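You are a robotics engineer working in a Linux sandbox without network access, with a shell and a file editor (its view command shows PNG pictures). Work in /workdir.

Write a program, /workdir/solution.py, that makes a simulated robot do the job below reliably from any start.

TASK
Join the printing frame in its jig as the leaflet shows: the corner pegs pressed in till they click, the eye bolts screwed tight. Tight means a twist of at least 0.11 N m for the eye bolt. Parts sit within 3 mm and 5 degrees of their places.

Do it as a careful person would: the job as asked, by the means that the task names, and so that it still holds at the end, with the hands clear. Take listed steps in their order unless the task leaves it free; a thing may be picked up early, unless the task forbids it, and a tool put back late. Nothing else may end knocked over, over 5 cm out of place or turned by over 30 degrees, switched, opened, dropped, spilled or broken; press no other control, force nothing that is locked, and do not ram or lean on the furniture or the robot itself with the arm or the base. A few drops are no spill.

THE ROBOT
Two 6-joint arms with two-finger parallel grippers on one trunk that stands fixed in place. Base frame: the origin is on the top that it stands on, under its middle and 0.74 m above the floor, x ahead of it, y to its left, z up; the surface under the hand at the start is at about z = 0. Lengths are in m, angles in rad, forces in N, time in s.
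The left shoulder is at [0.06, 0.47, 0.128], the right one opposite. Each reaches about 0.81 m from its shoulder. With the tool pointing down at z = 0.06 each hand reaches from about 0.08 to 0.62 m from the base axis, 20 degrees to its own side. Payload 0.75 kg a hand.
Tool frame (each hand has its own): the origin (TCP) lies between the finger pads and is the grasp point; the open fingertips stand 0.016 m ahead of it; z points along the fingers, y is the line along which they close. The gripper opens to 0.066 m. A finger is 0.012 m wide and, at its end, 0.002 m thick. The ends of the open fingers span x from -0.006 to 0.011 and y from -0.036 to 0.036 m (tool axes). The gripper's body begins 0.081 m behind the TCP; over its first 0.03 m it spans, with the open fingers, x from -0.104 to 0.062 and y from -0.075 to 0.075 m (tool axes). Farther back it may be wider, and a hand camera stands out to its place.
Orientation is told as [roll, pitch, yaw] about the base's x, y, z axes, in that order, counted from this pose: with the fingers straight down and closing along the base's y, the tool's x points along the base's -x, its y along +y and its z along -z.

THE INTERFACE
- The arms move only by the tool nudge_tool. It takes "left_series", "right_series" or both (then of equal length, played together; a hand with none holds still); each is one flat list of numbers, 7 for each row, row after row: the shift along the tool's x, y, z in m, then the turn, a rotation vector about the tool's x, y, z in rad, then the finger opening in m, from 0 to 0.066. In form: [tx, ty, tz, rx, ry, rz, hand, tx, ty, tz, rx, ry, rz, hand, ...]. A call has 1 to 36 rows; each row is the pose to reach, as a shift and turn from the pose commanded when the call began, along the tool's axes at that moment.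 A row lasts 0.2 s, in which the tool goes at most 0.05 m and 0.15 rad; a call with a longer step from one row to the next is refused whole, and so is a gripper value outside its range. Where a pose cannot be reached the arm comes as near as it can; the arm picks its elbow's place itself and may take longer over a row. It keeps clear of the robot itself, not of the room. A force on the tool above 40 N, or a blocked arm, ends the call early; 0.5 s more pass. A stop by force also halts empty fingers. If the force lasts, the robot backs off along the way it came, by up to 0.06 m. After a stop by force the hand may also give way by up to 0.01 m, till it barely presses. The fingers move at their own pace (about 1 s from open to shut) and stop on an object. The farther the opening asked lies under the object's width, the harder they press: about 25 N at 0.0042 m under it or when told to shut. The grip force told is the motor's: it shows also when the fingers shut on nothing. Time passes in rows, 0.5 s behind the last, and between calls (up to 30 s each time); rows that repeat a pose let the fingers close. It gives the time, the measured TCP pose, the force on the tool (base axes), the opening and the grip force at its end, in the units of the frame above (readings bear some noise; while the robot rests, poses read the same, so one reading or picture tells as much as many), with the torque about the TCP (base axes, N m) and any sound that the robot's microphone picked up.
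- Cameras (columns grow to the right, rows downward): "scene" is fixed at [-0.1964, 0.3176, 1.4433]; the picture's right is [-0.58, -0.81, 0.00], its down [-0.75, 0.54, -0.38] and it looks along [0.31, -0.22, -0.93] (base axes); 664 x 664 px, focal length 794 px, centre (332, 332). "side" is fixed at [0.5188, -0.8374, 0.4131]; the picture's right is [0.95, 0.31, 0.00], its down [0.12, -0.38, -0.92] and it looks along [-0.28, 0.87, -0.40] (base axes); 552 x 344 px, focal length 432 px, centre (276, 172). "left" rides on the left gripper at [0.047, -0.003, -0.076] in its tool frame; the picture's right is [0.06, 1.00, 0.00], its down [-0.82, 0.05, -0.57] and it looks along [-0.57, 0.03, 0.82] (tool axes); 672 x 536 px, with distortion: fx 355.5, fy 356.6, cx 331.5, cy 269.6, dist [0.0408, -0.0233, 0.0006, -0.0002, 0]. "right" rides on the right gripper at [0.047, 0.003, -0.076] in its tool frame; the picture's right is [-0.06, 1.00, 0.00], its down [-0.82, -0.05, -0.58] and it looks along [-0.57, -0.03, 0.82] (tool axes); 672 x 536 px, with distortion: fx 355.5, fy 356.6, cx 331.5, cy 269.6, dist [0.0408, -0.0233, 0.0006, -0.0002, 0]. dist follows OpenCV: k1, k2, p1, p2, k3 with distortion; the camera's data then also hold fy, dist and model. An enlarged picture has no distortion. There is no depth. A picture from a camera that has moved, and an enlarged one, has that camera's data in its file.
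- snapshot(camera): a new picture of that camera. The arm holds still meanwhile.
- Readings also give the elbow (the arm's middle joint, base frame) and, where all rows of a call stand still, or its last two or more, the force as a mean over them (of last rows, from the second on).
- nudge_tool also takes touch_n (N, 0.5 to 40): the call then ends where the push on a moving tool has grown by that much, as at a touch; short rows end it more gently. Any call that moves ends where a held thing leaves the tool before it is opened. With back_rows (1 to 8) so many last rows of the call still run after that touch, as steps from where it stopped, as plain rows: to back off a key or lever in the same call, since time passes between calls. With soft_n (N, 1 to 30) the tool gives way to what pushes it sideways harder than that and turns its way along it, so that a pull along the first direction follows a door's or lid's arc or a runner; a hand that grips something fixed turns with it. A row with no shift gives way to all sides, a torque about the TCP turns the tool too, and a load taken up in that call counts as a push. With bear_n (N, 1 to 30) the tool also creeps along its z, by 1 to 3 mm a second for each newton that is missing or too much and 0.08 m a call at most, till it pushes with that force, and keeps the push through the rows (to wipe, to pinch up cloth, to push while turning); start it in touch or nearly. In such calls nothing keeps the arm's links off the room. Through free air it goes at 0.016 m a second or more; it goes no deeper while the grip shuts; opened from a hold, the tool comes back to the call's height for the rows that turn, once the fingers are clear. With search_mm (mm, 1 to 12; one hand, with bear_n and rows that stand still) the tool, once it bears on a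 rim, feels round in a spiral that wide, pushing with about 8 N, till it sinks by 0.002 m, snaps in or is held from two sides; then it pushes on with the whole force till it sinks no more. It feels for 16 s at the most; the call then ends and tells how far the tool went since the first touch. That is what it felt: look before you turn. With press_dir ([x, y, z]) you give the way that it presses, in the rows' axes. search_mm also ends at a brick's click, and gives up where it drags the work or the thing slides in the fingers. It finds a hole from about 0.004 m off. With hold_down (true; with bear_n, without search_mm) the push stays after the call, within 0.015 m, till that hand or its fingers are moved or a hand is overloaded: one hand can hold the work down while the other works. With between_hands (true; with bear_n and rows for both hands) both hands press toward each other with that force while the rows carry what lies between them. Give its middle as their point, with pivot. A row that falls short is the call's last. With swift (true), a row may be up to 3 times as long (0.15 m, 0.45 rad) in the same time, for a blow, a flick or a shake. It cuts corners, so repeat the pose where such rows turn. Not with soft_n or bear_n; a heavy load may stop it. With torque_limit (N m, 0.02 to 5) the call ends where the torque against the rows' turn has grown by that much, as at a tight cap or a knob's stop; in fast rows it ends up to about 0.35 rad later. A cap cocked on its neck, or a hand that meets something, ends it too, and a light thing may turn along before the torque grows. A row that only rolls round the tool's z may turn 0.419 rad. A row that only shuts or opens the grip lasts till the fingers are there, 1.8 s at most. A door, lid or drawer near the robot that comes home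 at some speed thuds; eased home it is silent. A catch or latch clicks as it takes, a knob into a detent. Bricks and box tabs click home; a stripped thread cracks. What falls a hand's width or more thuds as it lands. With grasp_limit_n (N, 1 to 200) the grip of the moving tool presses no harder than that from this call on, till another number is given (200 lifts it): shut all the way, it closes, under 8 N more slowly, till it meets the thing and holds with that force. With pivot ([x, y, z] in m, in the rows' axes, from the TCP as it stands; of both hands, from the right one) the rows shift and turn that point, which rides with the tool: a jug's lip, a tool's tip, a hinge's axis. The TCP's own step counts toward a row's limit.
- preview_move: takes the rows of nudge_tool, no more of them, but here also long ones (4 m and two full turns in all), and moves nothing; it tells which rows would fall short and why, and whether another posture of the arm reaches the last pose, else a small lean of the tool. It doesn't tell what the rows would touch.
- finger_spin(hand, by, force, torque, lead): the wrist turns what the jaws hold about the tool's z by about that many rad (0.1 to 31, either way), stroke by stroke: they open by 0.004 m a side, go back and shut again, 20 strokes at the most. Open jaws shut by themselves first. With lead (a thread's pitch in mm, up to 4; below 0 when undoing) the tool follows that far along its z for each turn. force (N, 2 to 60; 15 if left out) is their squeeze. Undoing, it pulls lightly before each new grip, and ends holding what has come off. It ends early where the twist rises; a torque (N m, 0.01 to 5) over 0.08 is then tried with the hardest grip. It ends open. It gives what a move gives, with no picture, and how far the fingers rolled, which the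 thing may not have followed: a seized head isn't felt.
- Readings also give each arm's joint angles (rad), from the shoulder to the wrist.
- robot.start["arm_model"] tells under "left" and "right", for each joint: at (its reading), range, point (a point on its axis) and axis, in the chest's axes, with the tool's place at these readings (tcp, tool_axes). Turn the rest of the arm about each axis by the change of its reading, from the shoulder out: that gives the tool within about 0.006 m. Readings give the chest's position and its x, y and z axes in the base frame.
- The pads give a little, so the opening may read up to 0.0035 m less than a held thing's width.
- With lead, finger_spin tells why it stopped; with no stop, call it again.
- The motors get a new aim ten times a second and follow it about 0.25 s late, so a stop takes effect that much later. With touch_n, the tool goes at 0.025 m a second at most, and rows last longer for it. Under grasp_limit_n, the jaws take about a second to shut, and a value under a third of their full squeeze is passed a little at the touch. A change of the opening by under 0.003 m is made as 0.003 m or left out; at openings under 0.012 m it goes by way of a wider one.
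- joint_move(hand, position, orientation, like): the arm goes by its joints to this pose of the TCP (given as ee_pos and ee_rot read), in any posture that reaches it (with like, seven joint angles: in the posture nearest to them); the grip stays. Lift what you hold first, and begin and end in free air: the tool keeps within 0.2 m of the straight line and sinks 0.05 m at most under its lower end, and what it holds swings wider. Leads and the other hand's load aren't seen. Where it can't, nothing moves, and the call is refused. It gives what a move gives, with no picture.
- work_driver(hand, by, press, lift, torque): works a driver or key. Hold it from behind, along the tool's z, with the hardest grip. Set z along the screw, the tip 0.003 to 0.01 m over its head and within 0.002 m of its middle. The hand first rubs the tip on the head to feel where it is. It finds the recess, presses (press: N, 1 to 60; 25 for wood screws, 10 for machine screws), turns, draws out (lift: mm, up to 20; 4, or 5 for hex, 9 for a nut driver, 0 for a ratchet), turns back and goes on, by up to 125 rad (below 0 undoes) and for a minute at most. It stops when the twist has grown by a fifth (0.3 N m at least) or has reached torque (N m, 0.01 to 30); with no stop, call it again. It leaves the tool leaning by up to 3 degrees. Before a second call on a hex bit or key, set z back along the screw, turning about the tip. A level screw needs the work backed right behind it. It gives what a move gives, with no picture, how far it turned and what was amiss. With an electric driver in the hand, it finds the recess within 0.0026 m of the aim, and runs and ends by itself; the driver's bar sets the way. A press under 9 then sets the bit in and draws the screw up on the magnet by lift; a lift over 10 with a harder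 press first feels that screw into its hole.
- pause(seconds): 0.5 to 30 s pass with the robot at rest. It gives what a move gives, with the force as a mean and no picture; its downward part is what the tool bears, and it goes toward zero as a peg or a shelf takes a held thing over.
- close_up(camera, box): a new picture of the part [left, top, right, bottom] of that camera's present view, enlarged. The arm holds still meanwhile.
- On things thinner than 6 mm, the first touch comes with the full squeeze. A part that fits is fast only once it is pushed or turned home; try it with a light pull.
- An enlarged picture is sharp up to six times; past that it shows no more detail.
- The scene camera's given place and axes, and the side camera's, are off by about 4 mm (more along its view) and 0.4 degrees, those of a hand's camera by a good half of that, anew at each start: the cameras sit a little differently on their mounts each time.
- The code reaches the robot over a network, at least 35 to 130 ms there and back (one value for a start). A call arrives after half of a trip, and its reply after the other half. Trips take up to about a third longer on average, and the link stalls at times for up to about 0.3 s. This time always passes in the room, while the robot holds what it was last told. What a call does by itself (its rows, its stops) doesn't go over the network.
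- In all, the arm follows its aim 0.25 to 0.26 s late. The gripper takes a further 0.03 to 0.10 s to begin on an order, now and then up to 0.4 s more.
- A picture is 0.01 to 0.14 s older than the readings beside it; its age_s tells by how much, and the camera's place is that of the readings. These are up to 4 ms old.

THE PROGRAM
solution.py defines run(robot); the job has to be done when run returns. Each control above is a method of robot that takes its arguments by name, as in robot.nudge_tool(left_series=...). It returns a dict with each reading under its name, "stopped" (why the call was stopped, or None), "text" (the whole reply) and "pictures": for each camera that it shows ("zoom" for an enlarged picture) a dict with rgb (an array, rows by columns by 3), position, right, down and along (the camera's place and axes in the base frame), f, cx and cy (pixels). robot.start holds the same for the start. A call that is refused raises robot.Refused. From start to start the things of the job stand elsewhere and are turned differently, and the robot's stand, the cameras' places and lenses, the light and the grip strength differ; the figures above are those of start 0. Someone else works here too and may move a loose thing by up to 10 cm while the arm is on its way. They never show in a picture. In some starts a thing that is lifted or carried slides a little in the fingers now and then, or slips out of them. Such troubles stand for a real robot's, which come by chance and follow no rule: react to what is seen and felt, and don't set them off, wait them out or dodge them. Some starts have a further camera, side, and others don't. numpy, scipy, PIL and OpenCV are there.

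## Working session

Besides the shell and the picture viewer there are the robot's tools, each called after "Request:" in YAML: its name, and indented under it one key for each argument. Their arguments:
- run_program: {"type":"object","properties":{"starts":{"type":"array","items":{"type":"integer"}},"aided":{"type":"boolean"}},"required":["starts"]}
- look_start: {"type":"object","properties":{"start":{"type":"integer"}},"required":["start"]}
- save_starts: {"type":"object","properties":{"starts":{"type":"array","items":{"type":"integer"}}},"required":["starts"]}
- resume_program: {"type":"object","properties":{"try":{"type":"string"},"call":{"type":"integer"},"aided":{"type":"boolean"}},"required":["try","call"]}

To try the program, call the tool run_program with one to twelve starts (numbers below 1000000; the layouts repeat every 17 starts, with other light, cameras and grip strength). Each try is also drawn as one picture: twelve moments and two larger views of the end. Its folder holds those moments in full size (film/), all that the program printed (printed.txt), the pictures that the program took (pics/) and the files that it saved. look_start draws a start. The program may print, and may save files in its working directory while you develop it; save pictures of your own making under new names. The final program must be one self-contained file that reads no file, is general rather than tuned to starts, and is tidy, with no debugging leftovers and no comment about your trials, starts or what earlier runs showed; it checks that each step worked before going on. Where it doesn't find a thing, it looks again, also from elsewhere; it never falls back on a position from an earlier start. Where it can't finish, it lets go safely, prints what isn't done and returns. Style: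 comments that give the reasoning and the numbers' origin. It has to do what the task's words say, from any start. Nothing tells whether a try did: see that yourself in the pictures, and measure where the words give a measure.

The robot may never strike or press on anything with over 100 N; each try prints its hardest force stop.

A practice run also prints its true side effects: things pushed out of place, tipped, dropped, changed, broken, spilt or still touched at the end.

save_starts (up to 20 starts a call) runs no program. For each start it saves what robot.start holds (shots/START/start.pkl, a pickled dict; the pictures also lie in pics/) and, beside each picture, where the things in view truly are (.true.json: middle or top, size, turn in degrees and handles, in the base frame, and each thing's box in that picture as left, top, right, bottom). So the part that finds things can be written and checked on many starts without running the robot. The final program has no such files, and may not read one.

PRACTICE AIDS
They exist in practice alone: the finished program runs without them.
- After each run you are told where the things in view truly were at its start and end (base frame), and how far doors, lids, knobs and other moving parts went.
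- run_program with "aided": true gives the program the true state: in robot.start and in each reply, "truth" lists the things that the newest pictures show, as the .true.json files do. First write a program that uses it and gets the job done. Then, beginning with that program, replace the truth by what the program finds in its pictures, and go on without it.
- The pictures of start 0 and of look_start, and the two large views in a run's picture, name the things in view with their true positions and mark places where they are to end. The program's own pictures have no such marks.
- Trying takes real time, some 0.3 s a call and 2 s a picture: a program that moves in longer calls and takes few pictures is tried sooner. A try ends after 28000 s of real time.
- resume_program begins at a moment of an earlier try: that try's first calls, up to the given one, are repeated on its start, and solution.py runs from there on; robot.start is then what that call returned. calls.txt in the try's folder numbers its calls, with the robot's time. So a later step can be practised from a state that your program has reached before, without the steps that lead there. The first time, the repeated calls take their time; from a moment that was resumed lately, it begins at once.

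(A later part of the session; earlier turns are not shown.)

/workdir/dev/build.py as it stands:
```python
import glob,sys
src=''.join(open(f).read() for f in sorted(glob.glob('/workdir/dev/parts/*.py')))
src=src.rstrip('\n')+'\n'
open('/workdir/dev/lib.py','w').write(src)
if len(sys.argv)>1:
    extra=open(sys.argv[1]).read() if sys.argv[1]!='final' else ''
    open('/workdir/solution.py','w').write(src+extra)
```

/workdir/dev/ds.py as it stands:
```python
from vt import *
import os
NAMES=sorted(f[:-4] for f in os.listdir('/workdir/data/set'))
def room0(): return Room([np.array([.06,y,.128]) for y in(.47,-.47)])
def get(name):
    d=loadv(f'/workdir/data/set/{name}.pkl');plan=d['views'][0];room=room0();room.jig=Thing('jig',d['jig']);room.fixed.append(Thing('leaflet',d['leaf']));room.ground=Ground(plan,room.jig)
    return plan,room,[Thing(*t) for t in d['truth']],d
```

```bash
cd /workdir/dev; cat parts/k_handle.py
```

```text
# ---------------------------------------------------------------- handling a thing

class Handler(Lookout):
    def dismiss(self, thing, why):
        """Give up a find; a doubtful one will count for less if it is made again."""
        self.room.things.remove(thing)
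        if thing.merit < 1:
            self.room.refuted.append(thing)
        raise Setback(f"a {thing.kind} {why}")

    def visit(self, thing, distance):
        arm = self.hover(thing.middle, distance) or self.dismiss(thing, "seems to be out of reach")
        self.examine(arm, thing)

    def examine(self, arm, thing):
        """Look at a thing that rests, and correct its pose. Earlier pictures of it count as well
        if they agree, on a pose in which it touches something."""
        shape, room = thing.shape, self.room

        def free(T):
            """The gap to what is nearest; a false fit often lies inside another thing."""
            return room.clearance(moved_balls(T, shape.balls), [thing, *room.fixed])

        views = [view for view in self.views(arm, thing) if shape.in_sight(thing.T, view) > 0.2]
        T, merit, _ = shape.refit(thing.T, views) if views else (None, 0, 0)
        if merit < shape.LEAST or merit < shape.LEAST + 0.4 and free(T) < -0.006:
            self.dismiss(thing, "isn't where it was")
        if thing.views and norm(carry(T, shape.middle) - thing.middle) < 0.02:
            joint, worth, _ = shape.refit(T, views + thing.views)
            if worth > 0.8 * min(merit, thing.merit) and abs(free(joint)) < 0.0035:
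                T, merit, views = joint, worth, views + thing.views
        thing.T, thing.merit, thing.views = T, merit, views[:2] + views[2:][-1:]
        if thing.kind in SMALL and not thing.askew:
            # Its distance from the camera is the least sure; on level ground that is known.
            head, under = carry(T, Z * shape.HEAD), room.relief(thing.points)
            lack, ray = under.max() + shape.HEAD_HEIGHT - head[2], views[0].eye - head
            if np.ptp(under) == 0 and abs(lack) < 0.005:
                thing.T = shift(ray * lack / ray[2]) @ T

    def drag(self, thing):
        """Draw a thing into the open under the shut fingers, pressing with a few newtons."""
        choice = Planner(self.room, self.arms, thing).drag()
        if choice is None:
            raise Setback(f"there is no way to move a {thing.kind}")
        arm, H, way = choice
        self.room.tried.append(shift(way) @ H)
        self.use(arm)
        arm.opening = 0.0
        arm.travel(above(H))
        arm.look()
        arm.settle(above(H, 0.015), 0.001)
        H = above(H, -0.003)
        short = arm.lower(H, firm=7)
        self.room.things.remove(thing)
        for share in np.linspace(0.15, 1, 7):
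            arm.step(shift(way * share) @ above(H, short), False, 4 * (short > 0.001))
            if norm(arm.read("force")) > 15:
                break
        raise Setback(f"a {thing.kind} had to be drawn into the open")

    def take(self, thing, plan):
        """Pick the thing up by the hold that plan() chooses, and lift it."""
        if thing.askew or thing.merit < 0.85:
            self.visit(thing, 0.07)
        for _ in range(4):
            hold, before = plan(), thing.T
            if hold is None:
                self.visit(thing, 0.06)
                hold, before = plan() or self.drag(thing), thing.T
            arm = hold.arm
            self.use(arm)
            arm.opening = hold.opening
            arm.travel(above(thing.T @ hold.grasp))
            self.examine(arm, thing)
            if thing.kind == "peg":  # its roll means nothing, so the grasp keeps the old one
                thing.T = pose(swing(before[:3, 2], thing.T[:3, 2]) @ before[:3, :3],
                               thing.T[:3, 3])
            change = gap(before @ hold.grasp, thing.T @ hold.grasp)
            if (np.abs(change) < np.repeat([0.003, 0.15], 3)).all():
                break
        else:
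            raise Setback(f"a {thing.kind} won't lie still")
        H = thing.T @ hold.grasp
        if thing.kind in SMALL:  # keep the planned tilt, which has room
            H[:3, :3] = turn(Z * gap(before, thing.T)[5]) @ (before @ hold.grasp)[:3, :3]
        self.room.tried.append(H)
        thing.views, way = [], way_out(H)
        arm.step(shift(way * 0.025) @ H)
        arm.settle(shift(way * 0.019) @ H, 0.001)
        if arm.lower(shift(way * 0.003) @ H, 0.006, way=way) > 0.004:
            raise Setback(f"something is in the way beside a {thing.kind}")
        arm.settle(H)
        if arm.borne:  # the fingertips stand on the ground: ease off, so that they can slide
            arm.rise(0.0003)
        width = arm.grip(0)
        # Fingers aimed at a shank may meet the head or the collar instead, which does as well.
        if not hold.width - 0.0035 < width < max(hold.width + 0.0035, 0.018):
            arm.grip(hold.opening)
            raise Setback(f"the fingers missed a {thing.kind}")
        arm.hold(thing, inv(arm.hand) @ thing.T)
        arm.in_hand[1, 3] -= (arm.in_hand @ hold.grasp)[1, 3]  # the fingers centre it
        self.room.things.remove(thing)
        arm.rise(0.012)
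        arm.step(above(H))
        return hold

    def check_hold(self, arm, *guesses):
        """See how the held thing sits now: it may have slid down or tipped between the fingers,
        or be at one of the guessed poses. Gives the views."""
        thing, shape = arm.held, arm.held.shape
        thing.T = arm.hand @ arm.in_hand
        views = self.views(arm, thing)
        H, fits = arm.hand, []
        axes, lever = H[:3, :3].T, thing.middle - H[:3, 3]
        basis = np.block([[axes, 0 * axes], [np.cross(axes, lever), axes]]).T * shape.GRIPPED
        tips = np.array([0, 0.07, -0.07, 0.15, -0.15, 0.25, -0.25]) * (1 + (thing.kind in SMALL))
        for tip, drop in itertools.product(tips, (0, 0.004, 0.008)):
            start = above(H, -drop) @ pose(turn(Y * tip)) @ arm.in_hand
            fits.append(shape.fit_held(start, views, basis))
            if fits[0][1] > (0.95 if thing.kind == "peg" else 1.4):
                break
        fits += [shape.fit_held(T, views, basis) for T in guesses]
        for _ in range(2):
            fits = [shape.fit_held(T, views, basis) for T in shape.likenesses(best_of(fits)[0])]
        thing.T, thing.merit, _ = best_of(fits)
        arm.in_hand = inv(H) @ thing.T
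        return views

    def bring(self, hold, goals):
        """Carry the held thing over its goal, the right way up even if it has tipped in the hand;
        another of the goals may then suit better. Gives the hold as it ends, and the views."""
        arm, planner = hold.arm, Planner(self.room, self.arms, hold.arm.held)
        for _ in range(3):
            if hold is None or tilt_of(hold.goal @ inv(arm.in_hand)) > STEEPEST + 0.08:
                break
            arm.travel(above(hold.goal @ inv(arm.in_hand)))
            views = self.check_hold(arm)
            hold = hold._replace(grasp=inv(arm.in_hand))
            true = between(arm.held.T[:3, 2], hold.goal[:3, 2]) < 0.08
            if true and arm.ease(hold.goal @ hold.grasp) > -0.05:
                return hold, views
            hold = next(planner.leaves(goals, [hold]), None)
        raise Setback(f"a {arm.held.kind} has tipped in the fingers")

    def insert(self, arm, goal):
        """Lower a held peg or bolt into its hole; gives whether it went in far enough to stand.

        A peg that is caught on the rim feels round for the hole, and again for the lower bar's,
        which draws the two into line. A bolt would only tip in the fingers, so it is set lightly.
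        A hand that sinks and yet strays by over 6 mm shows that the peg has tipped, too.
        """
        H, depth, peg = goal @ inv(arm.in_hand), arm.held.shape.ENTRY, arm.held.kind == "peg"
        arm.step(above(H, depth + 0.007))
        arm.settle(above(H, depth + 0.003), 0.0006)
        short, strayed = arm.lower(H, firm=12 if peg else 8), False
        for _ in range(4):
            if peg and short > 0.0015 and not strayed:
                arm.feel(6, 4)
                short, strayed = gap(H, arm.hand)[2], norm(gap(H, arm.hand)[:2]) > 0.0062
        if short < depth - 0.004 and not strayed:
            return True
        # It may have slid down in the fingers instead; a bolt that has bitten mustn't be pulled.
        self.check_hold(arm, goal)
        miss = norm(gap(goal, arm.held.T)[:5] * (1, 1, 1, 0.03, 0.03))
        if arm.held.merit > 0.8 and miss < 0.0035:
            return True
        arm.rise(depth - short + 0.008)
        return False

    def seat_bar(self, arm, goal):
        """Lower a bar between the jig's stops, which leave it a millimetre all round.

        Where one end catches, the bar tips in the fingers; it is then eased toward its low end,
        which pushes a long bar there out to its stop, and the caught end is tried to either side.
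        Pressed down, it comes level by itself. Now and then it is lifted and set 3.5 mm over, so
        that the other end goes in first: it may be that end's long bar that lies too far in.
        """
        R, place = (goal @ inv(arm.in_hand))[:3, :3], goal
        shifts = [(1.2, 0), (2, 0.8), (2, -0.8), (3.5, 0), (2, 0), (2.8, 1.6), (2, -1.6), (3.5, 0),
                  (2.5, 0), (2, 2.4), (2, -2.4), (0, 0)]  # mm along it and aside, after each try

        def hand_at(T):
            return pose(T[:3, :3] @ goal[:3, :3].T @ R, (T @ inv(arm.in_hand))[:3, 3])

        arm.step(above(hand_at(goal), STOP - BOARD + 0.008))
        arm.settle(above(hand_at(goal), STOP - BOARD + 0.003), 0.0006)
        for along, aside in np.divide(shifts, 1000):
            left = arm.lower(above(hand_at(place), -0.001))
            self.check_hold(arm, goal)
            slope = arm.held.T[2, 0]
            if arm.held.T[2, 3] - goal[2, 3] < 0.003 and abs(slope) < 0.025:
                return
            high = np.sign(slope) * (abs(slope) > 0.025)  # which end is up
            if along > 0.003:
                high, left = high or 1, left + LAP
                arm.rise(LAP + 0.003)
            place = goal @ flat(-along * high, aside / (1 + abs(high)), 0, high * aside / 0.18)
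            arm.step(above(hand_at(place), left + 0.003), free=False)
        raise Setback(f"a {arm.held.kind} won't go into the jig")

    def let_go(self, arm, opening):
        thing, arm.held = arm.held, None
        thing.T = arm.hand @ arm.in_hand
        self.room.things.append(thing)
        arm.grip(max(opening, arm.width + 0.006))
        H = arm.hand
        for height in (0.008, 0.02, HOVER):
            arm.step(shift(way_out(H) * height) @ H, free=False)

    def lay_down(self, hold, check=True):
        arm, thing = hold.arm, hold.arm.held
        H = hold.goal @ hold.grasp
        arm.travel(above(H))
        arm.step(above(H, 0.02))
        arm.lower(H, 0.004, 10)
        self.let_go(arm, hold.release)
        thing.T = hold.goal
        if check:
            self.examine(arm, thing)

    def fetch(self, thing, goals):
        """Take the thing by a hold that serves at one of the goals, after stopovers if need be."""
        planner = Planner(self.room, self.arms, thing)
        for _ in range(4):
            hold = self.take(thing, lambda: planner.direct(goals) or planner.by_stopover(goals))
            if any(hold.goal is goal for goal in goals):
                return hold
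            self.lay_down(hold)
        raise Setback(f"a {thing.kind} can't be brought to its place")

    def put_aside(self, arm):
        """Get the hand up and clear; what it still holds is laid down, as level as can be."""
        thing, arm.held = arm.held, None
        arm.rise(0)
        if thing and arm.grip(0) < 0.0015:
            thing = None
        if not thing and arm.width > arm.opening + 0.002:  # it has shut on something else
            arm.grip(arm.width + 0.008)
        for _ in range(6):
            if (arm.hand[2, 3] < 0.08 or arm.borne) and arm.ease(above(arm.hand, 0.015)) > -0.07:
                arm.rise(0.015)
        if thing:
            arm.hold(thing, arm.in_hand)
            self.check_hold(arm)
            along = 2 if thing.kind in SMALL else 0
            hands = [upright((0, 0, 0), 0, tilt) for tilt in np.linspace(-0.6, 0.5, 23)]
            T = min((H @ arm.in_hand for H in hands), key=lambda T: abs(T[2, along]))
            T = thing.shape.grounded(turn(-Z * heading(T[:3, along])) @ T[:3, :3])
            lowest = min(0, (T @ inv(arm.in_hand))[2, 3] - 0.005)
            hold = Hold(0, arm, inv(arm.in_hand), arm.width + 0.002, 0, None, 0)
            hold = Planner(self.room, self.arms, thing).stopover([hold], above(T, -lowest))
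            if hold is None:
                raise Setback(f"there is no room to lay a {thing.kind} down")
            self.lay_down(hold, check=False)

    def recover(self):
        lost = [arm.hand[:3, 3] for arm in self.arms if arm.held]
        for arm in sorted(self.arms, key=lambda arm: arm.hand[2, 3]):
            self.put_aside(arm)
        self.recount(lost)

    def retire(self):
        """End with the hands empty, open and clear of everything."""
        for arm in sorted(self.arms, key=lambda arm: arm.hand[2, 3]):
            try:
                self.put_aside(arm)
                arm.fold()
            except Setback as setback:
                print(f"Setback: {setback}.")
```

```bash
cd /workdir/dev; cat parts/l_job.py
```

```text
# ---------------------------------------------------------------- the job

TIGHT = 0.3  # N m as read: well over the 0.11 asked, as up to 0.1 of the wrist's friction is in it
PATIENCE = 12  # setbacks at one step before the job is given up


class Place:
    """Where one part belongs, the part once it is there, and whether it has been made fast."""

    def __init__(self, name, kind, T):
        self.name, self.kind, self.T = name, kind, T
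        self.thing, self.fast, self.turns = None, False, 0.0

    def holds(self, T):
        """Whether a bar at T has both ends within 2.8 mm of this place, either way round."""
        ends = SHAPES[self.kind].holes[:2, :3]
        misses = [norm(carry(T, ends[::way]) - carry(self.T, ends), axis=1) for way in (1, -1)]
        return T[2, 2] > 0.99 and np.max(misses, 1).min() < 0.0028


def places(J):
    """The leaflet's steps, for a jig at J. Each bar goes halfway between its stop and its mates."""
    sides = (("left", -1), ("right", 1))
    yield Place("dark long bar", "dark bar", J @ flat(0, 0.0753, BOARD, 0))
    yield Place("pale long bar", "pale bar", J @ flat(0, -0.0753, BOARD, 0))
    for side, x in sides:
        yield Place(f"{side} short bar", "short bar", J @ flat(0.1053 * x, 0, BOARD, np.pi / 2))
    for (side, x), (end, y) in itertools.product(sides, (("far", 1), ("near", -1))):
        yield Place(f"{end} {side} peg", "peg", J @ shift((0.105 * x, 0.075 * y, TOP)))
    for side, x in sides:
        yield Place(f"{side} eye bolt", "bolt", J @ shift((0.05 * x, 0.075, TOP)))


def standing(point):
    return [flat(*point, yaw) for yaw in headings(15)]


class Job(Handler):
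    def __init__(self, robot):
        super().__init__(robot)
        self.places = []

    def prepare(self):
        plan = self.survey()
        self.room.chart(plan)
        self.whole.T[:3, 3] = plan.eye
        self.room.spot(plan)
        self.room.finish_chart()
        for arm in self.arms:
            self.calibrate(arm)
        self.places = list(places(self.room.jig.T))
        self.search([])

    def loose(self, *kinds):
        return [thing for thing in self.room.of_kind(*kinds) if not thing.mounted]

    def part_for(self, place):
        if not self.loose(place.kind):
            raise Setback(f"a {place.kind} is missing")
        return min(self.loose(place.kind), key=lambda thing: norm(thing.middle - place.T[:3, 3]))

    def hole(self, place):
        """The top of a peg's or bolt's hole, where the bars have really come to lie."""
        bars = [thing for thing in self.room.things if thing.mounted]
        holes = np.vstack([carry(bar.T, bar.shape.holes[:, :3]) for bar in bars])
        return holes[norm(holes - place.T[:3, 3], axis=1).argmin()]

    def goals(self, place):
        if place.kind in SMALL:
            return standing(place.T[:3, 3] - Z * SHAPES[place.kind].ENTRY)
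        return [place.T, place.T @ flat(0, 0, 0, np.pi)]

    # ---- bars

    def clear(self, place, but):
        """Move off the jig what lies in a bar's way, or would be too near it to be picked up."""
        bar = Thing(place.kind, place.T)
        for thing in self.loose(*{other.kind for other in self.places}):
            points = thing.points[self.room.ground.board_distance(thing.points) < -0.005]
            margin = 0.03 if thing.kind in SMALL else 0.012
            if thing is not but and (bar.distance(points) < margin).any():
                planner = Planner(self.room, self.arms, thing)
                goals = [T for to in self.places if to.kind == thing.kind for T in self.goals(to)]
                self.lay_down(self.take(thing, lambda: planner.by_stopover(goals)))

    def lay_bar(self, place):
        thing, goals = self.part_for(place), self.goals(place)
        if not place.holds(thing.T):
            self.clear(place, thing)
            hold, _ = self.bring(self.fetch(thing, goals), goals)
            self.seat_bar(hold.arm, hold.goal)
            self.let_go(hold.arm, hold.release)
            thing.T = hold.goal
            self.examine(hold.arm, thing)
        if not place.holds(thing.T):
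            raise Setback(f"the {place.name} has come to lie beside its place")
        place.thing, place.fast, thing.mounted = thing, True, True

    # ---- pegs

    def sight_hole(self, place, views, held):
        """Correct a place by its hole's dark rim: the frame has 2 mm of play in the jig."""
        views = [view.without(held.bodies(), 3) for view in views]
        T, met, sighted = Rims([(0, 0, 0, held.shape.HOLE)]).fit(place.T, views, LEVEL)
        if met > 0.7 and sighted > 0.5:
            place.T = shift(T[:3, 3])

    def set_small(self, place):
        """Stand a peg or a bolt in its hole, deep enough to stay there by itself.

        A bolt has to be within 0.7 mm of the hole's middle; if it misses, it tries round about.
        """
        place.T = shift(self.hole(place))
        thing = self.part_for(place)
        if thing.T[2, 2] < 0.97 or norm(thing.T[:2, 3] - place.T[:2, 3]) > 0.004:
            hold = self.fetch(thing, self.goals(place))
            arm, tries = hold.arm, [np.zeros(3)] * 3
            if thing.kind == "bolt":
                self.check_hold(arm)
                self.stand_up(arm)
                tries += [*circle(5) * 0.0009, *circle(7) * 0.0016]
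            for aside in tries:
                hold, views = self.bring(hold, self.goals(place))
                self.sight_hole(place, views, thing)
                goal = pose(hold.goal[:3, :3], place.T[:3, 3] - Z * thing.shape.ENTRY + aside)
                try:
                    if self.insert(arm, goal):
                        break
                except Setback:
                    if arm.width > 0.004:
                        raise
                    break  # it has slipped, maybe into the hole: the next look tells
            else:
                raise Setback(f"the {place.name} won't go into its hole")
            self.let_go(arm, hold.release)
        height = np.clip(thing.T[2, 3] - TOP, -thing.shape.SHANK, -0.004) + TOP
        thing.T = flat(*place.T[:2, 3], height, heading(thing.T[:3, 0]))
        place.thing, thing.mounted = thing, True

    def confirm(self, arm, place):
        """See that the part does stand in its hole, and how; if not, it counts as loose again."""
        thing, head, views = place.thing, place.thing.shape.head, self.views(arm, place.thing)
        start = flat(*place.T[:2, 3], thing.T[2, 3], heading(thing.T[:3, 0]))
        starts = [start @ flat(0, 0, up, yaw) for up in (0, 0.003, -0.003, -0.006, -0.009)
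                  for yaw in rad(range(0, 180, 30 if thing.kind == "bolt" else 180))]
        slack = (0.001, 0.001, 0.003, 0.02, 0.02, 0.2)
        T, merit, _ = best_of(head.fit(T, views, slack) for T in starts)
        if merit < 0.8 or norm((carry(T, head.middle) - place.T[:3, 3])[:2]) > 0.005:
            place.thing, thing.mounted = None, False
            raise Setback(f"the {place.name} doesn't stand in its hole")
        thing.T = T

    def press(self, place):
        """Press a peg home with the shut fingers' ends, harder and harder until it snaps.

        It stands 6 mm proud on its catch, but 10 mm if it is caught on the lower bar.
        """
        thing, planner = place.thing, Planner(self.room, self.arms, place.thing)
        top = place.T[:3, 3] + Z * (Peg.LENGTH - Peg.SHANK)
        poses = [(arm, upright(top, yaw, tilt))
                 for arm in self.arms for yaw in headings(30) for tilt in (0, 0.15, 0.3)]
        arm, H = min(poses, key=lambda way: planner.strain(*way) + 0.1 * self.room.tries(way[1]))
        self.room.tried.append(H)
        self.use(arm)
        arm.opening = 0.03
        arm.travel(above(H))
        self.confirm(arm, place)
        for _ in range(4):
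            arm.grip(0)
            arm.settle(above(H, 0.02), 0.001)
            arm.lower(H)
            for force in (12, 17, 21, 24, 27, 29, 31, 33, 35, 37, 39):
                proud = arm.push(H, force)
                most = 15 if proud > 0.0095 else 35  # the robot stops at 40 N
                if ("snap" in arm.reply["text"] or arm.reply["stopped"] or proud < 0.002
                        or arm.read("force")[2] > most):
                    break
            for _ in range(2):
                proud = arm.push(H, min(force, 24)) if 0.001 < proud < 0.0095 else proud
            arm.step(above(H, max(proud, 0) + 0.008), free=False)
            if proud < 0.0025:
                break
            if proud > 0.0085:
                self.coax(arm, above(H, proud))
        arm.step(above(H))
        if abs(proud) > 0.0025:
            raise Setback(f"the {place.name} won't go home")
        thing.T, place.fast = shift(top - Z * Peg.LENGTH), True

    def coax(self, arm, top):
        """Take a caught peg by its head and feel round for the lower bar's hole."""
        arm.grip(0.03)
        arm.settle(above(top, -0.009), 0.001)
        arm.grip(0)
        height = arm.hand[2, 3]
        for _ in range(3):
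            if arm.hand[2, 3] > height - 0.0025:
                arm.feel(5, 3)
        arm.grip(0.03)
        arm.step(above(top, 0.01), free=False)

    # ---- bolts

    def swing_path(self, arm, tip, outward, lean):
        """Poses of the hand that bring the held bolt's tip to a wall, leaning by that much, and
        keep it there while the bolt comes upright."""
        excess = swing_angle(arm.in_hand) - SWUNG
        end = flat(*tip, heading(outward * excess) + np.pi / 2)
        lean = np.clip(excess, -lean, lean)
        path = [shift(-(outward + Z) * 0.003 * left) @ end @ pose(turn(X * left * lean))
                @ inv(swung(arm.in_hand, SWUNG + left * excess))
                for left in np.linspace(1, 0, 3 + int(abs(excess) / 0.25))]
        return [shift(outward * 0.008) @ path[0]] + path

    def stand_up(self, arm):
        """Swing a bolt, held by the rim of its eye, to point along the fingers: its tip is set
        against a side of the frame, which the jig holds, and the hand goes round it."""
        ways = []
        bars = [thing for thing in self.room.things if thing.mounted and thing.kind not in SMALL]
        alongs, leans = (0, 0.025, -0.025), (0.7, 0.85, 1.0)
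        for bar, side, along, lean in itertools.product(bars, (1, -1), alongs, leans):
            tip = carry(bar.T, (along, side * (WIDTH / 2 + 0.0027), BAR - 0.008))
            outward = side * bar.T[:3, 1]
            path = self.swing_path(arm, tip, outward, lean)
            poses = [above(path[0]), *path, above(path[-1])]
            ease = min(map(arm.ease, poses))
            if ease > 0:
                joints = np.array([arm.true.solve(H) for H in poses])
                room = self.room.clearance(np.vstack([arm.balls(q) for q in joints]))
                if room > 0.005 and np.abs(np.diff(joints, axis=0)).max() < 0.5:
                    worth = min(ease, 0.4) - 0.3 * lean - norm(tip - arm.hand[:3, 3]) / 2
                    ways.append((worth, path, outward))
        if not ways:
            raise Setback("there is no room to stand a bolt up")
        _, path, outward = max(ways, key=lambda way: way[0])
        arm.travel(above(path[0]))
        arm.look()
        for H in [above(path[0], 0.015), *path]:
            arm.step(H, free=False)
        trim = arm.trim.copy()  # what is learnt while pushing sideways doesn't hold in free air
        arm.settle(path[-1], 0.0007)
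        arm.trim, arm.in_hand = trim, swung(arm.in_hand)
        arm.step(shift(outward * 0.004) @ path[-1], free=False)
        arm.rise(0.03)

    def screw(self, place):
        """Turn a standing bolt home by half turns, holding its eye by the faces.

        Its thread has a pitch of 1 mm, so the last 6.5 mm of its shank take some 13 strokes.
        """
        thing, hole = place.thing, place.T[:3, 3]
        arm = max(self.arms, key=lambda arm: arm.ease(upright(hole + 0.04 * Z, 0)))
        first, last, limit = -2.0, np.pi - 2.0, 2.9  # rolls of the wrist: a stroke, and its reserve

        def at(roll, z):
            H = upright((*hole[:2], z), 0)
            return H @ pose(turn(Z * (roll - arm.reach(H @ OFF_AXIS)[5]))) @ OFF_AXIS

        def twist():
            return abs(arm.read("wrist_torque")[2])

        def facing():
            """The first roll at which the fingers face the eye."""
            roll = arm.reach(upright(hole + 0.02 * Z, 0))[5] - heading(thing.T[:3, 0])
            return first - 0.3 + (roll - first + 0.3) % np.pi

        self.use(arm)
        arm.opening = 0.04  # the open fingers go round the eye
        arm.travel(at(facing() + 1, hole[2] + 0.05))
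        self.confirm(arm, place)
        z, lowest = (tip + EyeBolt.HEAD - 0.003 for tip in (thing.T[2, 3], hole[2] - EyeBolt.SHANK))
        arm.step(at(facing(), hole[2] + 0.04))
        for _ in range(22):
            roll = facing()
            arm.step(at(roll, z), free=False)
            arm.settle(at(roll, z), 0.001)
            if not 0.002 < arm.grip(0) < 0.009:
                raise Setback(f"the fingers missed the {place.name}")
            # A call's aim scatters with its turn, so the hand is centred anew twice on the way.
            for goal in np.linspace(roll, last, 2 + int((last - roll) / 1.2))[1:]:
                arm.step(at(arm.q[5], z - 0.001), free=False)
                count = 2 + int(abs(goal - arm.aim[5]) / 0.1)
                rows = np.linspace(arm.aim, np.r_[arm.aim[:5], goal], count)
                if arm.send(rows[1:], torque_limit=0.1)["stopped"] or twist() > 0.13:
                    break
            # The twist grows over the last 0.4 rad, and then the collar stands on its seat.
            for ahead, goal in enumerate(np.arange(arm.q[5], limit, 0.025)[1:]):
                if not (arm.reply["stopped"] or 0 < ahead < 6 or twist() > 0.1) or place.fast:
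                    break
                arm.step(at(goal, z - 0.001), free=False)
                place.fast = twist() > TIGHT
            turns = (arm.q[5] - roll) / (2 * np.pi)
            z, place.turns = max(lowest, z - turns * 0.001), place.turns + turns
            thing.T = flat(*hole[:2], z + 0.003 - EyeBolt.HEAD, heading(arm.hand[:3, 0]))
            arm.grip(0.04)
            if place.fast:
                break
        arm.rise(0.025)
        place.fast = place.fast and place.turns > 4
        if not place.fast:
            raise Setback(f"the {place.name} isn't home and tight after {place.turns:.1f} turns")

    # ---- the whole

    def work(self):
        for place in self.places:
            if place.thing not in self.room.things:
                place.thing, place.fast = None, False
                (self.set_small if place.kind in SMALL else self.lay_bar)(place)
            if not place.fast:
                (self.press if place.kind == "peg" else self.screw)(place)

    def inspect(self):
        """A last look, with the hands clear: the head of each peg and bolt has to show within
        3 mm of its place. That vouches for the bars too, which they go through."""
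        self.use(None)
        view = self.scene_of(self.room.jig)
        for place, drawn in zip(self.places, places(self.room.jig.T)):
            if place.kind in SMALL:
                head, views = place.thing.shape.head, [self.room.sight(view, place.thing)]
                starts = place.thing.T, pose(place.thing.T[:3, :3], drawn.T[:3, 3])
                starts[1][2, 3] -= place.thing.shape.SHANK
                T, merit, sighted = best_of(head.fit(start, views, LEVEL) for start in starts)
                place.fast = sighted < 0.3 or merit > 0.6 and norm(gap(T, drawn.T)[:2]) < 0.003


def run(robot):
    job, setbacks = Job(robot), collections.Counter()
    try:
        while max(setbacks.values(), default=0) < PATIENCE:
            try:
                (job.recover if job.places else job.prepare)()
                job.work()
                job.inspect()
                break
            except (Setback, ValueError, IndexError, cv2.error) as setback:  # or a fit has failed
                print(f"Setback: {setback}.")
                setbacks[sum(place.fast for place in job.places)] += 1
    finally:
        job.retire()
    left = [place.name for place in job.places if not place.fast]
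    if left or not job.places:
        print(f"Not done: {', '.join(left) or 'all of it'}.")
    else:
        print("The frame is joined.")
```

```bash
cd /workdir/dev; cat x_job.py; time ./py t_set.py 040 2>&1 | tail -50
```

```text
_run=run
def run(robot):
    import sys,traceback,glob,time;sys.path.insert(0,'/workdir/dev');import spy
    st=spy.install(globals(),robot)
    try:
        if robot.start['clock']>1:
            f=min(glob.glob('/workdir/runs/*/ck_*.pkl'),key=lambda f:abs(float(f.split('ck_')[1][:-4])-spy.key(robot.start)));print(f,spy.key(robot.start))
            job,todo=spy.load(globals(),robot,f)
            J=globals()['Job'];globals()['Job']=lambda r:job;spy.STATE['Job']=J
            if todo[0]=='work': spy.STATE['skip']=1
        _run(robot)
    except Exception as e:
        spy.log(traceback.format_exc());print('END',repr(e))
    print('calls',st['calls'],'cpu %.0f'%time.process_time())
040_100_01 14s  | bolt* m1.18 e213 a1.76 | peg m0.92 e1 a1.54 | MISSED bolt [0.11 0.33 0.01]
040_100_02 13s  | peg* m1.01 e10 a0.91 | bolt m0.94 e3 a0.03 | bolt m0.94 e2 a0.08
040_102_01 5s clutter[ 0.42 -0.63]clutter[ 0.62 -0.52]
040_102_02 3s 
040_102_03 3s 
040_102_04 3s 
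040_102_05 6s  | peg m0.95 e7 a2.11
040_102_06 3s 
040_102_07 5s  | peg* m0.80 e6 a1.99
040_102_08 5s  | peg* m0.70 e535 a1.80 | MISSED peg [ 0.4  -0.28  0.01]
040_102_09 3s  | MISSED peg [0.35 0.19 0.03]
040_104_01 11s  | bolt* m0.57 e15 a0.24
040_104_03 10s  | bolt* m0.65 e15 a0.24
040_104_04 3s 
040_104_05 3s 
040_105_01 6s clutter[ 0.65 -0.62]clutter[ 0.6  -0.71] | bolt* m1.01 e662 a1.90 | MISSED bolt [0.27 0.14 0.01]
040_105_02 8s  | bolt* m1.01 e2 a0.13
040_105_03 7s  | bolt* m1.05 e2 a0.14
040_105_04 9s  | bolt* m0.96 e3 a2.70
040_106_01 6s clutter[ 0.66 -0.71] | bolt* m1.04 e4 a0.04
040_106_02 2s 
040_107_01 4s clutter[ 0.44 -0.62]clutter[ 0.67 -0.51]
040_107_02 3s 
040_107_03 5s  | peg* m0.97 e9 a0.70
040_107_04 2s 
040_110_01 6s  | bolt m0.99 e1 a0.02
040_110_02 3s 
040_110_03 2s 
040_111_01 4s 
040_111_02 3s 
040_112_01 12s clutter[ 0.6  -0.57] | bolt m0.91 e6 a0.03
040_113_01 4s 
040_113_02 3s 
040_113_04 3s  | peg* m1.01 e4 a1.15
040_115_01 4s clutter[ 0.6  -0.56]clutter[ 0.56 -0.67]
040_115_02 5s  | bolt m1.05 e7 a0.05 | bolt m0.80 e5 a0.68
040_115_03 2s 
040_116_01 4s clutter[ 0.67 -0.52] | peg m1.07 e6 a1.24
real	1m44.028s
user	3m13.901s
sys	0m7.282s
```

```bash
cd /workdir/dev; cat parts/a_head.py parts/h_arm.py
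```

```text
"""Join the printing frame in its jig, in the leaflet's order: the two long bars, the two short
ones on top, four pegs pressed in till they snap, two eye bolts screwed tight.

The scene camera gives a plan of the bench, in which the parts are found by their shapes. The
arms' readings are some millimetres and degrees off, so each picture from a hand is matched to
that plan and corrects a model of its arm. Every part is looked at before it is taken, in the
fingers, and in its place. After any setback the hands are emptied, the things are found anew
and the work goes on from where it stands.

The file runs from the bottom up: poses, pictures, shapes, finding, moving, planning, the job.
"""
import collections
import contextlib
import copy
import functools
import itertools

import cv2
import numpy as np
from scipy import ndimage
from scipy.optimize import linprog
from scipy.spatial.transform import Rotation



# ---------------------------------------------------------------- moving an arm

OPEN = 0.066
HOVER = 0.045  # the hand stops this far above a thing or a place, to look
STIFFNESS = np.array([300, 260, 200, 150, 130, 40])  # N m/rad, from the joints' give under a push
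FOLDED = np.array([0, -0.25, 1.85, 0, 1.55, 0])  # the hand 0.28 m out and 0.2 m up, pointing down


def above(T, height=HOVER):
    return shift(Z * height) @ T


def way_out(H):
    """The steepest direction in which the fingers slide along what lies between them."""
    return unit(Z - H[:3, 1] * H[2, 1])


class TrueChain:
    """The arm as it really stands in the room: the nominal chain with 18 small errors.

    These are six joint offsets, the stretch of two links, the shift and tilt of its base and of
    its fingertips. SPREAD is how large each may be; together they leave some 0.2 mm unexplained.
    """
    SPREAD = np.array([15, 7, 5, 45, 35, 45, 4, 4, 10, 10, 1.5, 5, 7, 1.2, 0.3, 1.2, 3, 3]) / 1000

    def __init__(self, chain, errors):
        self.errors, self.chain = errors, copy.copy(chain)
        self.chain.upper = chain.upper * (1 + errors[6])
        self.chain.fore = chain.fore * (1 + errors[7])
        self.base = nudged(shift(chain.shoulder), np.r_[errors[8:13], 0]) @ shift(-chain.shoulder)
        self.tip = nudged(TIP, np.r_[errors[13:], 0])

    def hand(self, q):
        return self.base @ self.chain.tool(q + self.errors[:6]) @ self.tip

    def solve(self, T):
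        q = self.chain.solve(inv(self.base) @ T @ inv(self.tip))
        return None if q is None else wrap(q - self.errors[:6])


@functools.lru_cache
def hand_balls(opening):
    """Points on the fingers and balls round the gripper, its two cameras and the wrist."""
    fingers = [(x * (0.005 + 0.36 * d), way * (opening / 2 + y), -d, 0)
               for d in (0, 0.006, 0.012, 0.019, 0.027, 0.04, 0.06)
               for y in (0.1 * d, 0.002 + 0.45 * d) for x in (-1, 0, 1) for way in (1, -1)]
    body = [(0, y, -0.112, 0.03) for y in (-0.055, 0, 0.055)]
    body += [(0.045, 0, -0.108, 0.022), (-0.05, 0, -0.13, 0.03), (-0.09, 0, -0.132, 0.031),
             (0, 0, -0.16, 0.045), (0, 0, -0.215, 0.045)]
    return np.array(fingers + body)


def moved_balls(T, balls):
    return np.c_[carry(T, balls[:, :3]), balls[:, 3]]


class Arm:
    """Joint angles q are as read; poses are the fingertips' true ones in the room."""

    def __init__(self, robot, side):
        start = robot.start
        self.robot, self.side, self.room = robot, side, None
        self.chain = Chain(start["arm_model"][side], np.array(start["chest position"]))
        self.true = TrueChain(self.chain, 0 * TrueChain.SPREAD)
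        self.doubt = np.diag(TrueChain.SPREAD ** 2)
        self.inward = -np.sign(self.chain.shoulder[1])
        self.held, self.in_hand, self.held_width = None, np.eye(4), 0.0
        self.note(start)
        self.aim, self.trim, self.opening = self.q, np.zeros((2, 6)), OPEN
        self.width_bias = self.read("width") - OPEN
        view = View.of(start["pictures"][side])
        view.T = self.told_mount = inv(self.chain.tool(self.q)) @ view.T
        # The camera sits some millimetres off its told place; the fingers in view show where.
        fingers = fit_edges(Fingers(OPEN), TIP, [view], [0.003] * 3 + [0.004] * 3,
                            (0.01, 0.006, 0.003, 0.0015, 0.001, 0.0006))[0]
        self.mount = inv(fingers) @ view.T

    # ---- readings

    def note(self, reply):
        self.reply = reply
        R = Rotation.from_euler("xyz", self.read("ee_rot")).as_matrix()
        T = pose(R @ DOWN, self.read("ee_pos"))
        coarse = self.chain.joints(self.read("joint angles"))
        fine = self.chain.solve(T, coarse)  # the pose is read more finely than the angles
        self.q = coarse if fine is None or np.abs(fine - coarse).max() > 0.2 else fine
        return reply

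    def read(self, name):
        return np.array(self.reply[f"{self.side}_{name}"])

    @property
    def hand(self):
        return self.true.hand(self.q)

    @property
    def width(self):
        return max(0.0, float(self.read("width") - self.width_bias))

    @property
    def borne(self):
        """Whether something bears the hand; in free air the force reads up to 4 N."""
        return self.read("force")[2] > 7

    def balls(self, q, opening=None):
        """Balls that cover the hand and the arm."""
        _, joints, _ = self.chain.frames(q)
        opening = max(self.opening, self.width) if opening is None else opening
        links = np.vstack([np.linspace(*joints[1:3], 5)[3:], np.linspace(*joints[2:4], 6)])
        return np.vstack([moved_balls(self.true.hand(q), hand_balls(round(opening, 3))),
                          np.c_[carry(self.true.base, links), np.full(len(links), 0.045)]])

    # ---- looking

    def look(self):
        """A picture from this hand. The ground in it shows where the hand truly is."""
        view = View.of(self.robot.snapshot(camera=self.side)["pictures"][self.side])
        q = self.chain.solve(view.T @ inv(self.told_mount), self.q)
        self.q = self.q if q is None else q
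        view.T = self.hand @ self.mount
        view.hide([carry(self.hand, b) for b in Fingers(self.width).bodies()], 2)
        held = [carry(self.hand @ self.in_hand, self.held.shape.corners)] if self.held else []
        # The errors drift a little with posture and load.
        self.doubt += np.diag(np.minimum(TrueChain.SPREAD / 50, 0.0004) ** 2)
        J = self.sensitivity()
        slack = 3 * np.sqrt(np.diag(J @ self.doubt @ J.T) @ (1, 1, 1, 0.02, 0.02, 0.02))
        for reach in (np.clip(slack, 0.005, 0.04), 0.02):
            bare = view.without(self.room.bodies() + held, 5)
            information = self.room.ground.locate(bare, reach)
            if information is not None:
                self.learn(bare.T, inv(information) + np.diag(np.repeat([0.0001, 0.0007], 3) ** 2))
                break
        view.T = self.hand @ self.mount
        return view

    def sensitivity(self):
        """How the camera's pose changes with each of the arm's errors."""
        camera, steps = self.hand @ self.mount, np.eye(len(self.doubt)) * 1e-5
        chains = [TrueChain(self.chain, self.true.errors + step) for step in steps]
        return np.array([gap(camera, c.hand(self.q) @ self.mount) for c in chains]).T / 1e-5

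    def learn(self, camera, noise):
        """Correct the arm's errors by one sighting of its camera (an iterated Kalman step)."""
        before = self.true.errors
        for _ in range(3):
            J = self.sensitivity()
            gain = self.doubt @ J.T @ inv(J @ self.doubt @ J.T + noise)
            miss = gap(self.hand @ self.mount, camera) + J @ (self.true.errors - before)
            self.true = TrueChain(self.chain, before + gain @ miss)
        self.doubt -= gain @ J @ self.doubt

    # ---- moving

    def lead(self, q, way):
        """How far the aims must lie beyond q: by the sag under gravity and, for a joint that is to
        move (way 1 or -1), by its friction's dead band. Both were read off slow moves to and fro;
        the trim learns what differs on the day."""
        _, joints, _ = self.chain.frames(q)
        out, fore = norm((joints[3] - joints[1])[:2]), norm((joints[3] - joints[2])[:2])
        sag = np.array([0, -0.037 * out, -0.035 * fore, 0, 0, 0])
        band = np.array([0.0022, 0.005 + 0.017 * out, 0.0065, 0.0025, 0.0025, 0.002])
        return sag + self.trim[0] + way * (band + self.trim[1])

    def call(self, control, aim, options):
        try:
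            self.note(control(**options))
        except self.robot.Refused as refusal:
            raise Refusal(f"the {self.side} arm refuses a move: {refusal}") from None
        self.aim = aim
        if self.reply["stopped"] or "bear_n" in options:  # then the robot has moved its own aim
            self.aim = self.q + self.lead(self.q, 0)
        if self.held and self.width < max(0.0012, self.held_width - 0.005):
            raise Setback(f"a {self.held.kind} has slipped from the fingers")
        return self.reply

    def rows(self, aims):
        """Rows count from the pose last commanded, which is self.aim's."""
        steps = [inv(self.chain.tool(self.aim)) @ self.chain.tool(aim) for aim in aims]
        rows = [(*T[:3, 3], *rotvec(T), self.opening) for T in steps]
        return {f"{self.side}_series": np.ravel(rows).tolist()}

    def send(self, aims, **options):
        return self.call(self.robot.nudge_tool, aims[-1], self.rows(aims) | options)

    def reach(self, T):
        q = self.true.solve(T)
        if q is None or self.chain.margin(q) < 0.02 or np.abs(q - self.q).max() > 4.5:
            raise Setback(f"the {self.side} arm can't reach there")
        return q

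    def follow(self, path):
        """Go through joint angles in free air. Rows end a millimetre or two off their aim."""
        if np.abs(self.aim - self.q - self.lead(self.q, 0)).max() > 0.04:
            self.rise(0)  # something has held the arm back from its last aim
        aims = [q + self.lead(q, 0) for q in path]
        for k in range(0, len(aims), 36):
            self.send(aims[k:k + 36])
            self.unhindered()

    def unhindered(self):
        if self.reply["stopped"]:
            raise Setback(f"the {self.side} arm was stopped: {self.reply['stopped']}")

    def step(self, T, free=True, push=0.0):
        """A short move by the joints, which repeats to 0.5 mm. A joint that is nearly right is
        aimed at the middle of its dead band, where it rests. Misses in free air teach the trim.

        To push down at T (N), each joint is aimed on by as much as it will give under that load.
        """
        goal = self.reach(T)
        tool, joints, axes = self.chain.frames(goal)
        goal -= push * np.cross(axes, tool[:3, 3] - joints)[:, 2] / STIFFNESS
        nearly = np.abs(goal - self.q) <= (0.0008, 0.0012, 0.0015, 0.002, 0.002, 0.002)
        way = np.sign(goal - self.q) * ~nearly
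        aim = goal + self.lead(goal, way)
        tool = self.chain.tool(aim)
        self.call(self.robot.joint_move, aim, dict(
            hand=self.side, position=tool[:3, 3].tolist(),
            like=np.insert(aim * self.chain.sign, 2, 0).tolist(),
            orientation=Rotation.from_matrix(tool[:3, :3] @ DOWN).as_euler("xyz").tolist()))
        if free:
            self.unhindered()
            way *= not self.borne
            miss = np.clip(goal - self.q, -0.008, 0.008)
            self.trim += miss * np.array([0.3 * way ** 2, 0.07 * way])

    def settle(self, T, within=0.0004):
        """Step to T until the readings agree. Sideways errors count most."""
        for _ in range(7):
            self.step(T)
            if self.borne or norm(gap(self.hand, T) * (1, 1, 0.4, 0.02, 0.02, 0.08)) < within:
                break

    def grip(self, opening, **options):
        self.opening = float(np.clip(opening, 0, OPEN))
        self.send([self.aim] * 2, **options)
        return self.width

    def hold(self, thing, in_hand):
        self.held, self.in_hand, self.held_width = thing, in_hand, self.width

    def sweep(self, goal, lift=0.0, pull=0.0):
        """Joint angles on the way to goal, eased, and raised and drawn in along the middle."""
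        t = np.linspace(0, 1, 41)[:, None]
        bulge = lift * np.array([0, -1, 0, 0, 1, 0]) + pull * np.array([0, -1, 1.1, 0, -0.1, 0])
        path = self.q + (goal - self.q) * t * t * (3 - 2 * t) + bulge * (1 - (2 * t - 1) ** 4)
        tools = [self.chain.tool(q) for q in path]
        steps = np.array([gap(a, b) for a, b in zip(tools, tools[1:])])
        # At the fastest, a row goes 0.036 m or 0.11 rad, well within the limits.
        shares = [norm(steps[:, :3], axis=1) / 0.036, norm(steps[:, 3:], axis=1) / 0.11,
                  np.abs(np.diff(path, axis=0)).max(1) / 0.15]
        rows = np.r_[0, np.cumsum(np.max(shares, 0))]
        pace = np.convolve(np.ones(int(rows[-1]) + 1), np.ones(4))
        at = np.cumsum(pace) / pace.sum() * rows[-1]
        return np.array([np.interp(at, rows, column) for column in path.T]).T

    def sweep_balls(self, path):
        """For each point of the path, the balls of the arm and of what it holds."""
        load = self.held.shape.balls if self.held else np.zeros((0, 4))
        loads = [moved_balls(self.true.hand(q) @ self.in_hand, load) for q in path]
        return np.concatenate([[self.balls(q) for q in path], loads], 1)

    def route(self, goal):
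        """The lowest path to those joint angles that keeps 15 mm from everything, less near its
        ends; failing that, one that keeps 5 mm."""
        lifts, pulls = (0.02, 0.06, 0.12, 0.2, 0.35), (0, 0.15, -0.15, 0.35, -0.35, 0.6)
        ways = sorted(itertools.product(lifts, pulls), key=lambda way: 4 * way[0] + abs(way[1]))
        tight = min(0, self.room.clearance(self.sweep_balls([self.q])[0]) - 0.001)
        for margin, (lift, pull) in itertools.product((0.015, 0.005), ways):
            path = np.vstack([self.q, self.sweep(goal, lift, pull)])
            balls = self.sweep_balls([path[-1], *path, *(path[1:] + path[:-1]) / 2])
            ahead, behind = (norm(balls[..., :3] - end[:, :3], axis=-1) for end in balls[:2])
            balls[..., 3] += np.minimum(margin, np.minimum(ahead / 8, tight + behind / 8))
            if self.chain.margin(path) > 0.02 and self.room.clearance(balls.reshape(-1, 4)) > 0:
                return path[1:]
        raise Setback(f"the {self.side} arm finds no clear way")

    def travel(self, T):
        goal = self.true.solve(T)
        if goal is None:
            raise Setback(f"the {self.side} arm can't reach there")
        self.follow(self.route(goal))
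        self.step(T)

    def ease(self, T):
        """How much leeway the joints have at the pose T; below 0 it can't be used.

        A straight elbow (0.2 rad) and a straight wrist can't be steered finely.
        """
        q = self.true.solve(T)
        return -1.0 if q is None else min(self.chain.margin(q) - 0.08, q[2] - 0.45, q[4] - 0.3)

    def permits(self, T):
        """The robot keeps a hand up to 4 cm off its own stand, so near there it is asked."""
        q = self.true.solve(T)
        balls = self.balls(q)
        if all((t.distance(balls[:, :3]) - balls[:, 3]).min() > 0.04 for t in self.room.stands):
            return True
        return "no clear posture" not in self.robot.preview_move(**self.rows([q]))["text"]

    def fold(self, waist=0.0):
        """Draw the hand up and in, then swing it; at 0 it is out of the other arm's reach."""
        for angle in (self.q[0], waist):
            if np.abs(self.q - np.r_[angle, FOLDED[1:]]).max() > 0.1:
                self.follow(self.sweep(np.r_[angle, FOLDED[1:]], 0.05 * (angle != waist)))

    def lower(self, T, pace=0.003, firm=12, way=Z):
        """Go straight down to T in steps, or until something holds the hand up: the more it lags,
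        the less than firm (N) it takes to tell that. Gives how far short it has stayed."""
        short = way @ (self.hand - T)[:3, 3]
        for aimed in np.linspace(short, 0, 2 + int(max(short, 0) / pace))[1:]:
            self.step(shift(way * aimed) @ T, free=False)
            short = way @ (self.hand - T)[:3, 3]
            if self.read("force")[2] > max(2.5, firm - 3000 * (short - aimed)):
                break
        return short

    def push(self, T, force):
        """Push down from where the hand has got to; gives how far above T it is then."""
        self.step(above(T, self.hand[2, 3] - T[2, 3]), False, force)
        return self.hand[2, 3] - T[2, 3]

    def feel(self, force, width):
        """Bear down and feel round for a hole (width in mm). That may end with the hand pushing
        sideways, so that it would jump on opening: it is relaxed afterwards."""
        down = -Z @ self.chain.tool(self.aim)[:3, :3]
        self.send([self.aim] * 3, bear_n=force, press_dir=down.tolist(), search_mm=width)
        self.rise(0)

    def rise(self, by):
        """Joint moves are refused very near the robot itself; a row gets away from there."""
        T = above(self.hand, by)
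        try:
            self.step(T, free=False)
        except Refusal:
            self.send([self.reach(T) + self.lead(self.q, 0)])
```

```bash
cd /workdir/dev; cp -r parts ../data/parts_v8; ./py build.py x_job.py
```

```text
(no output)
```

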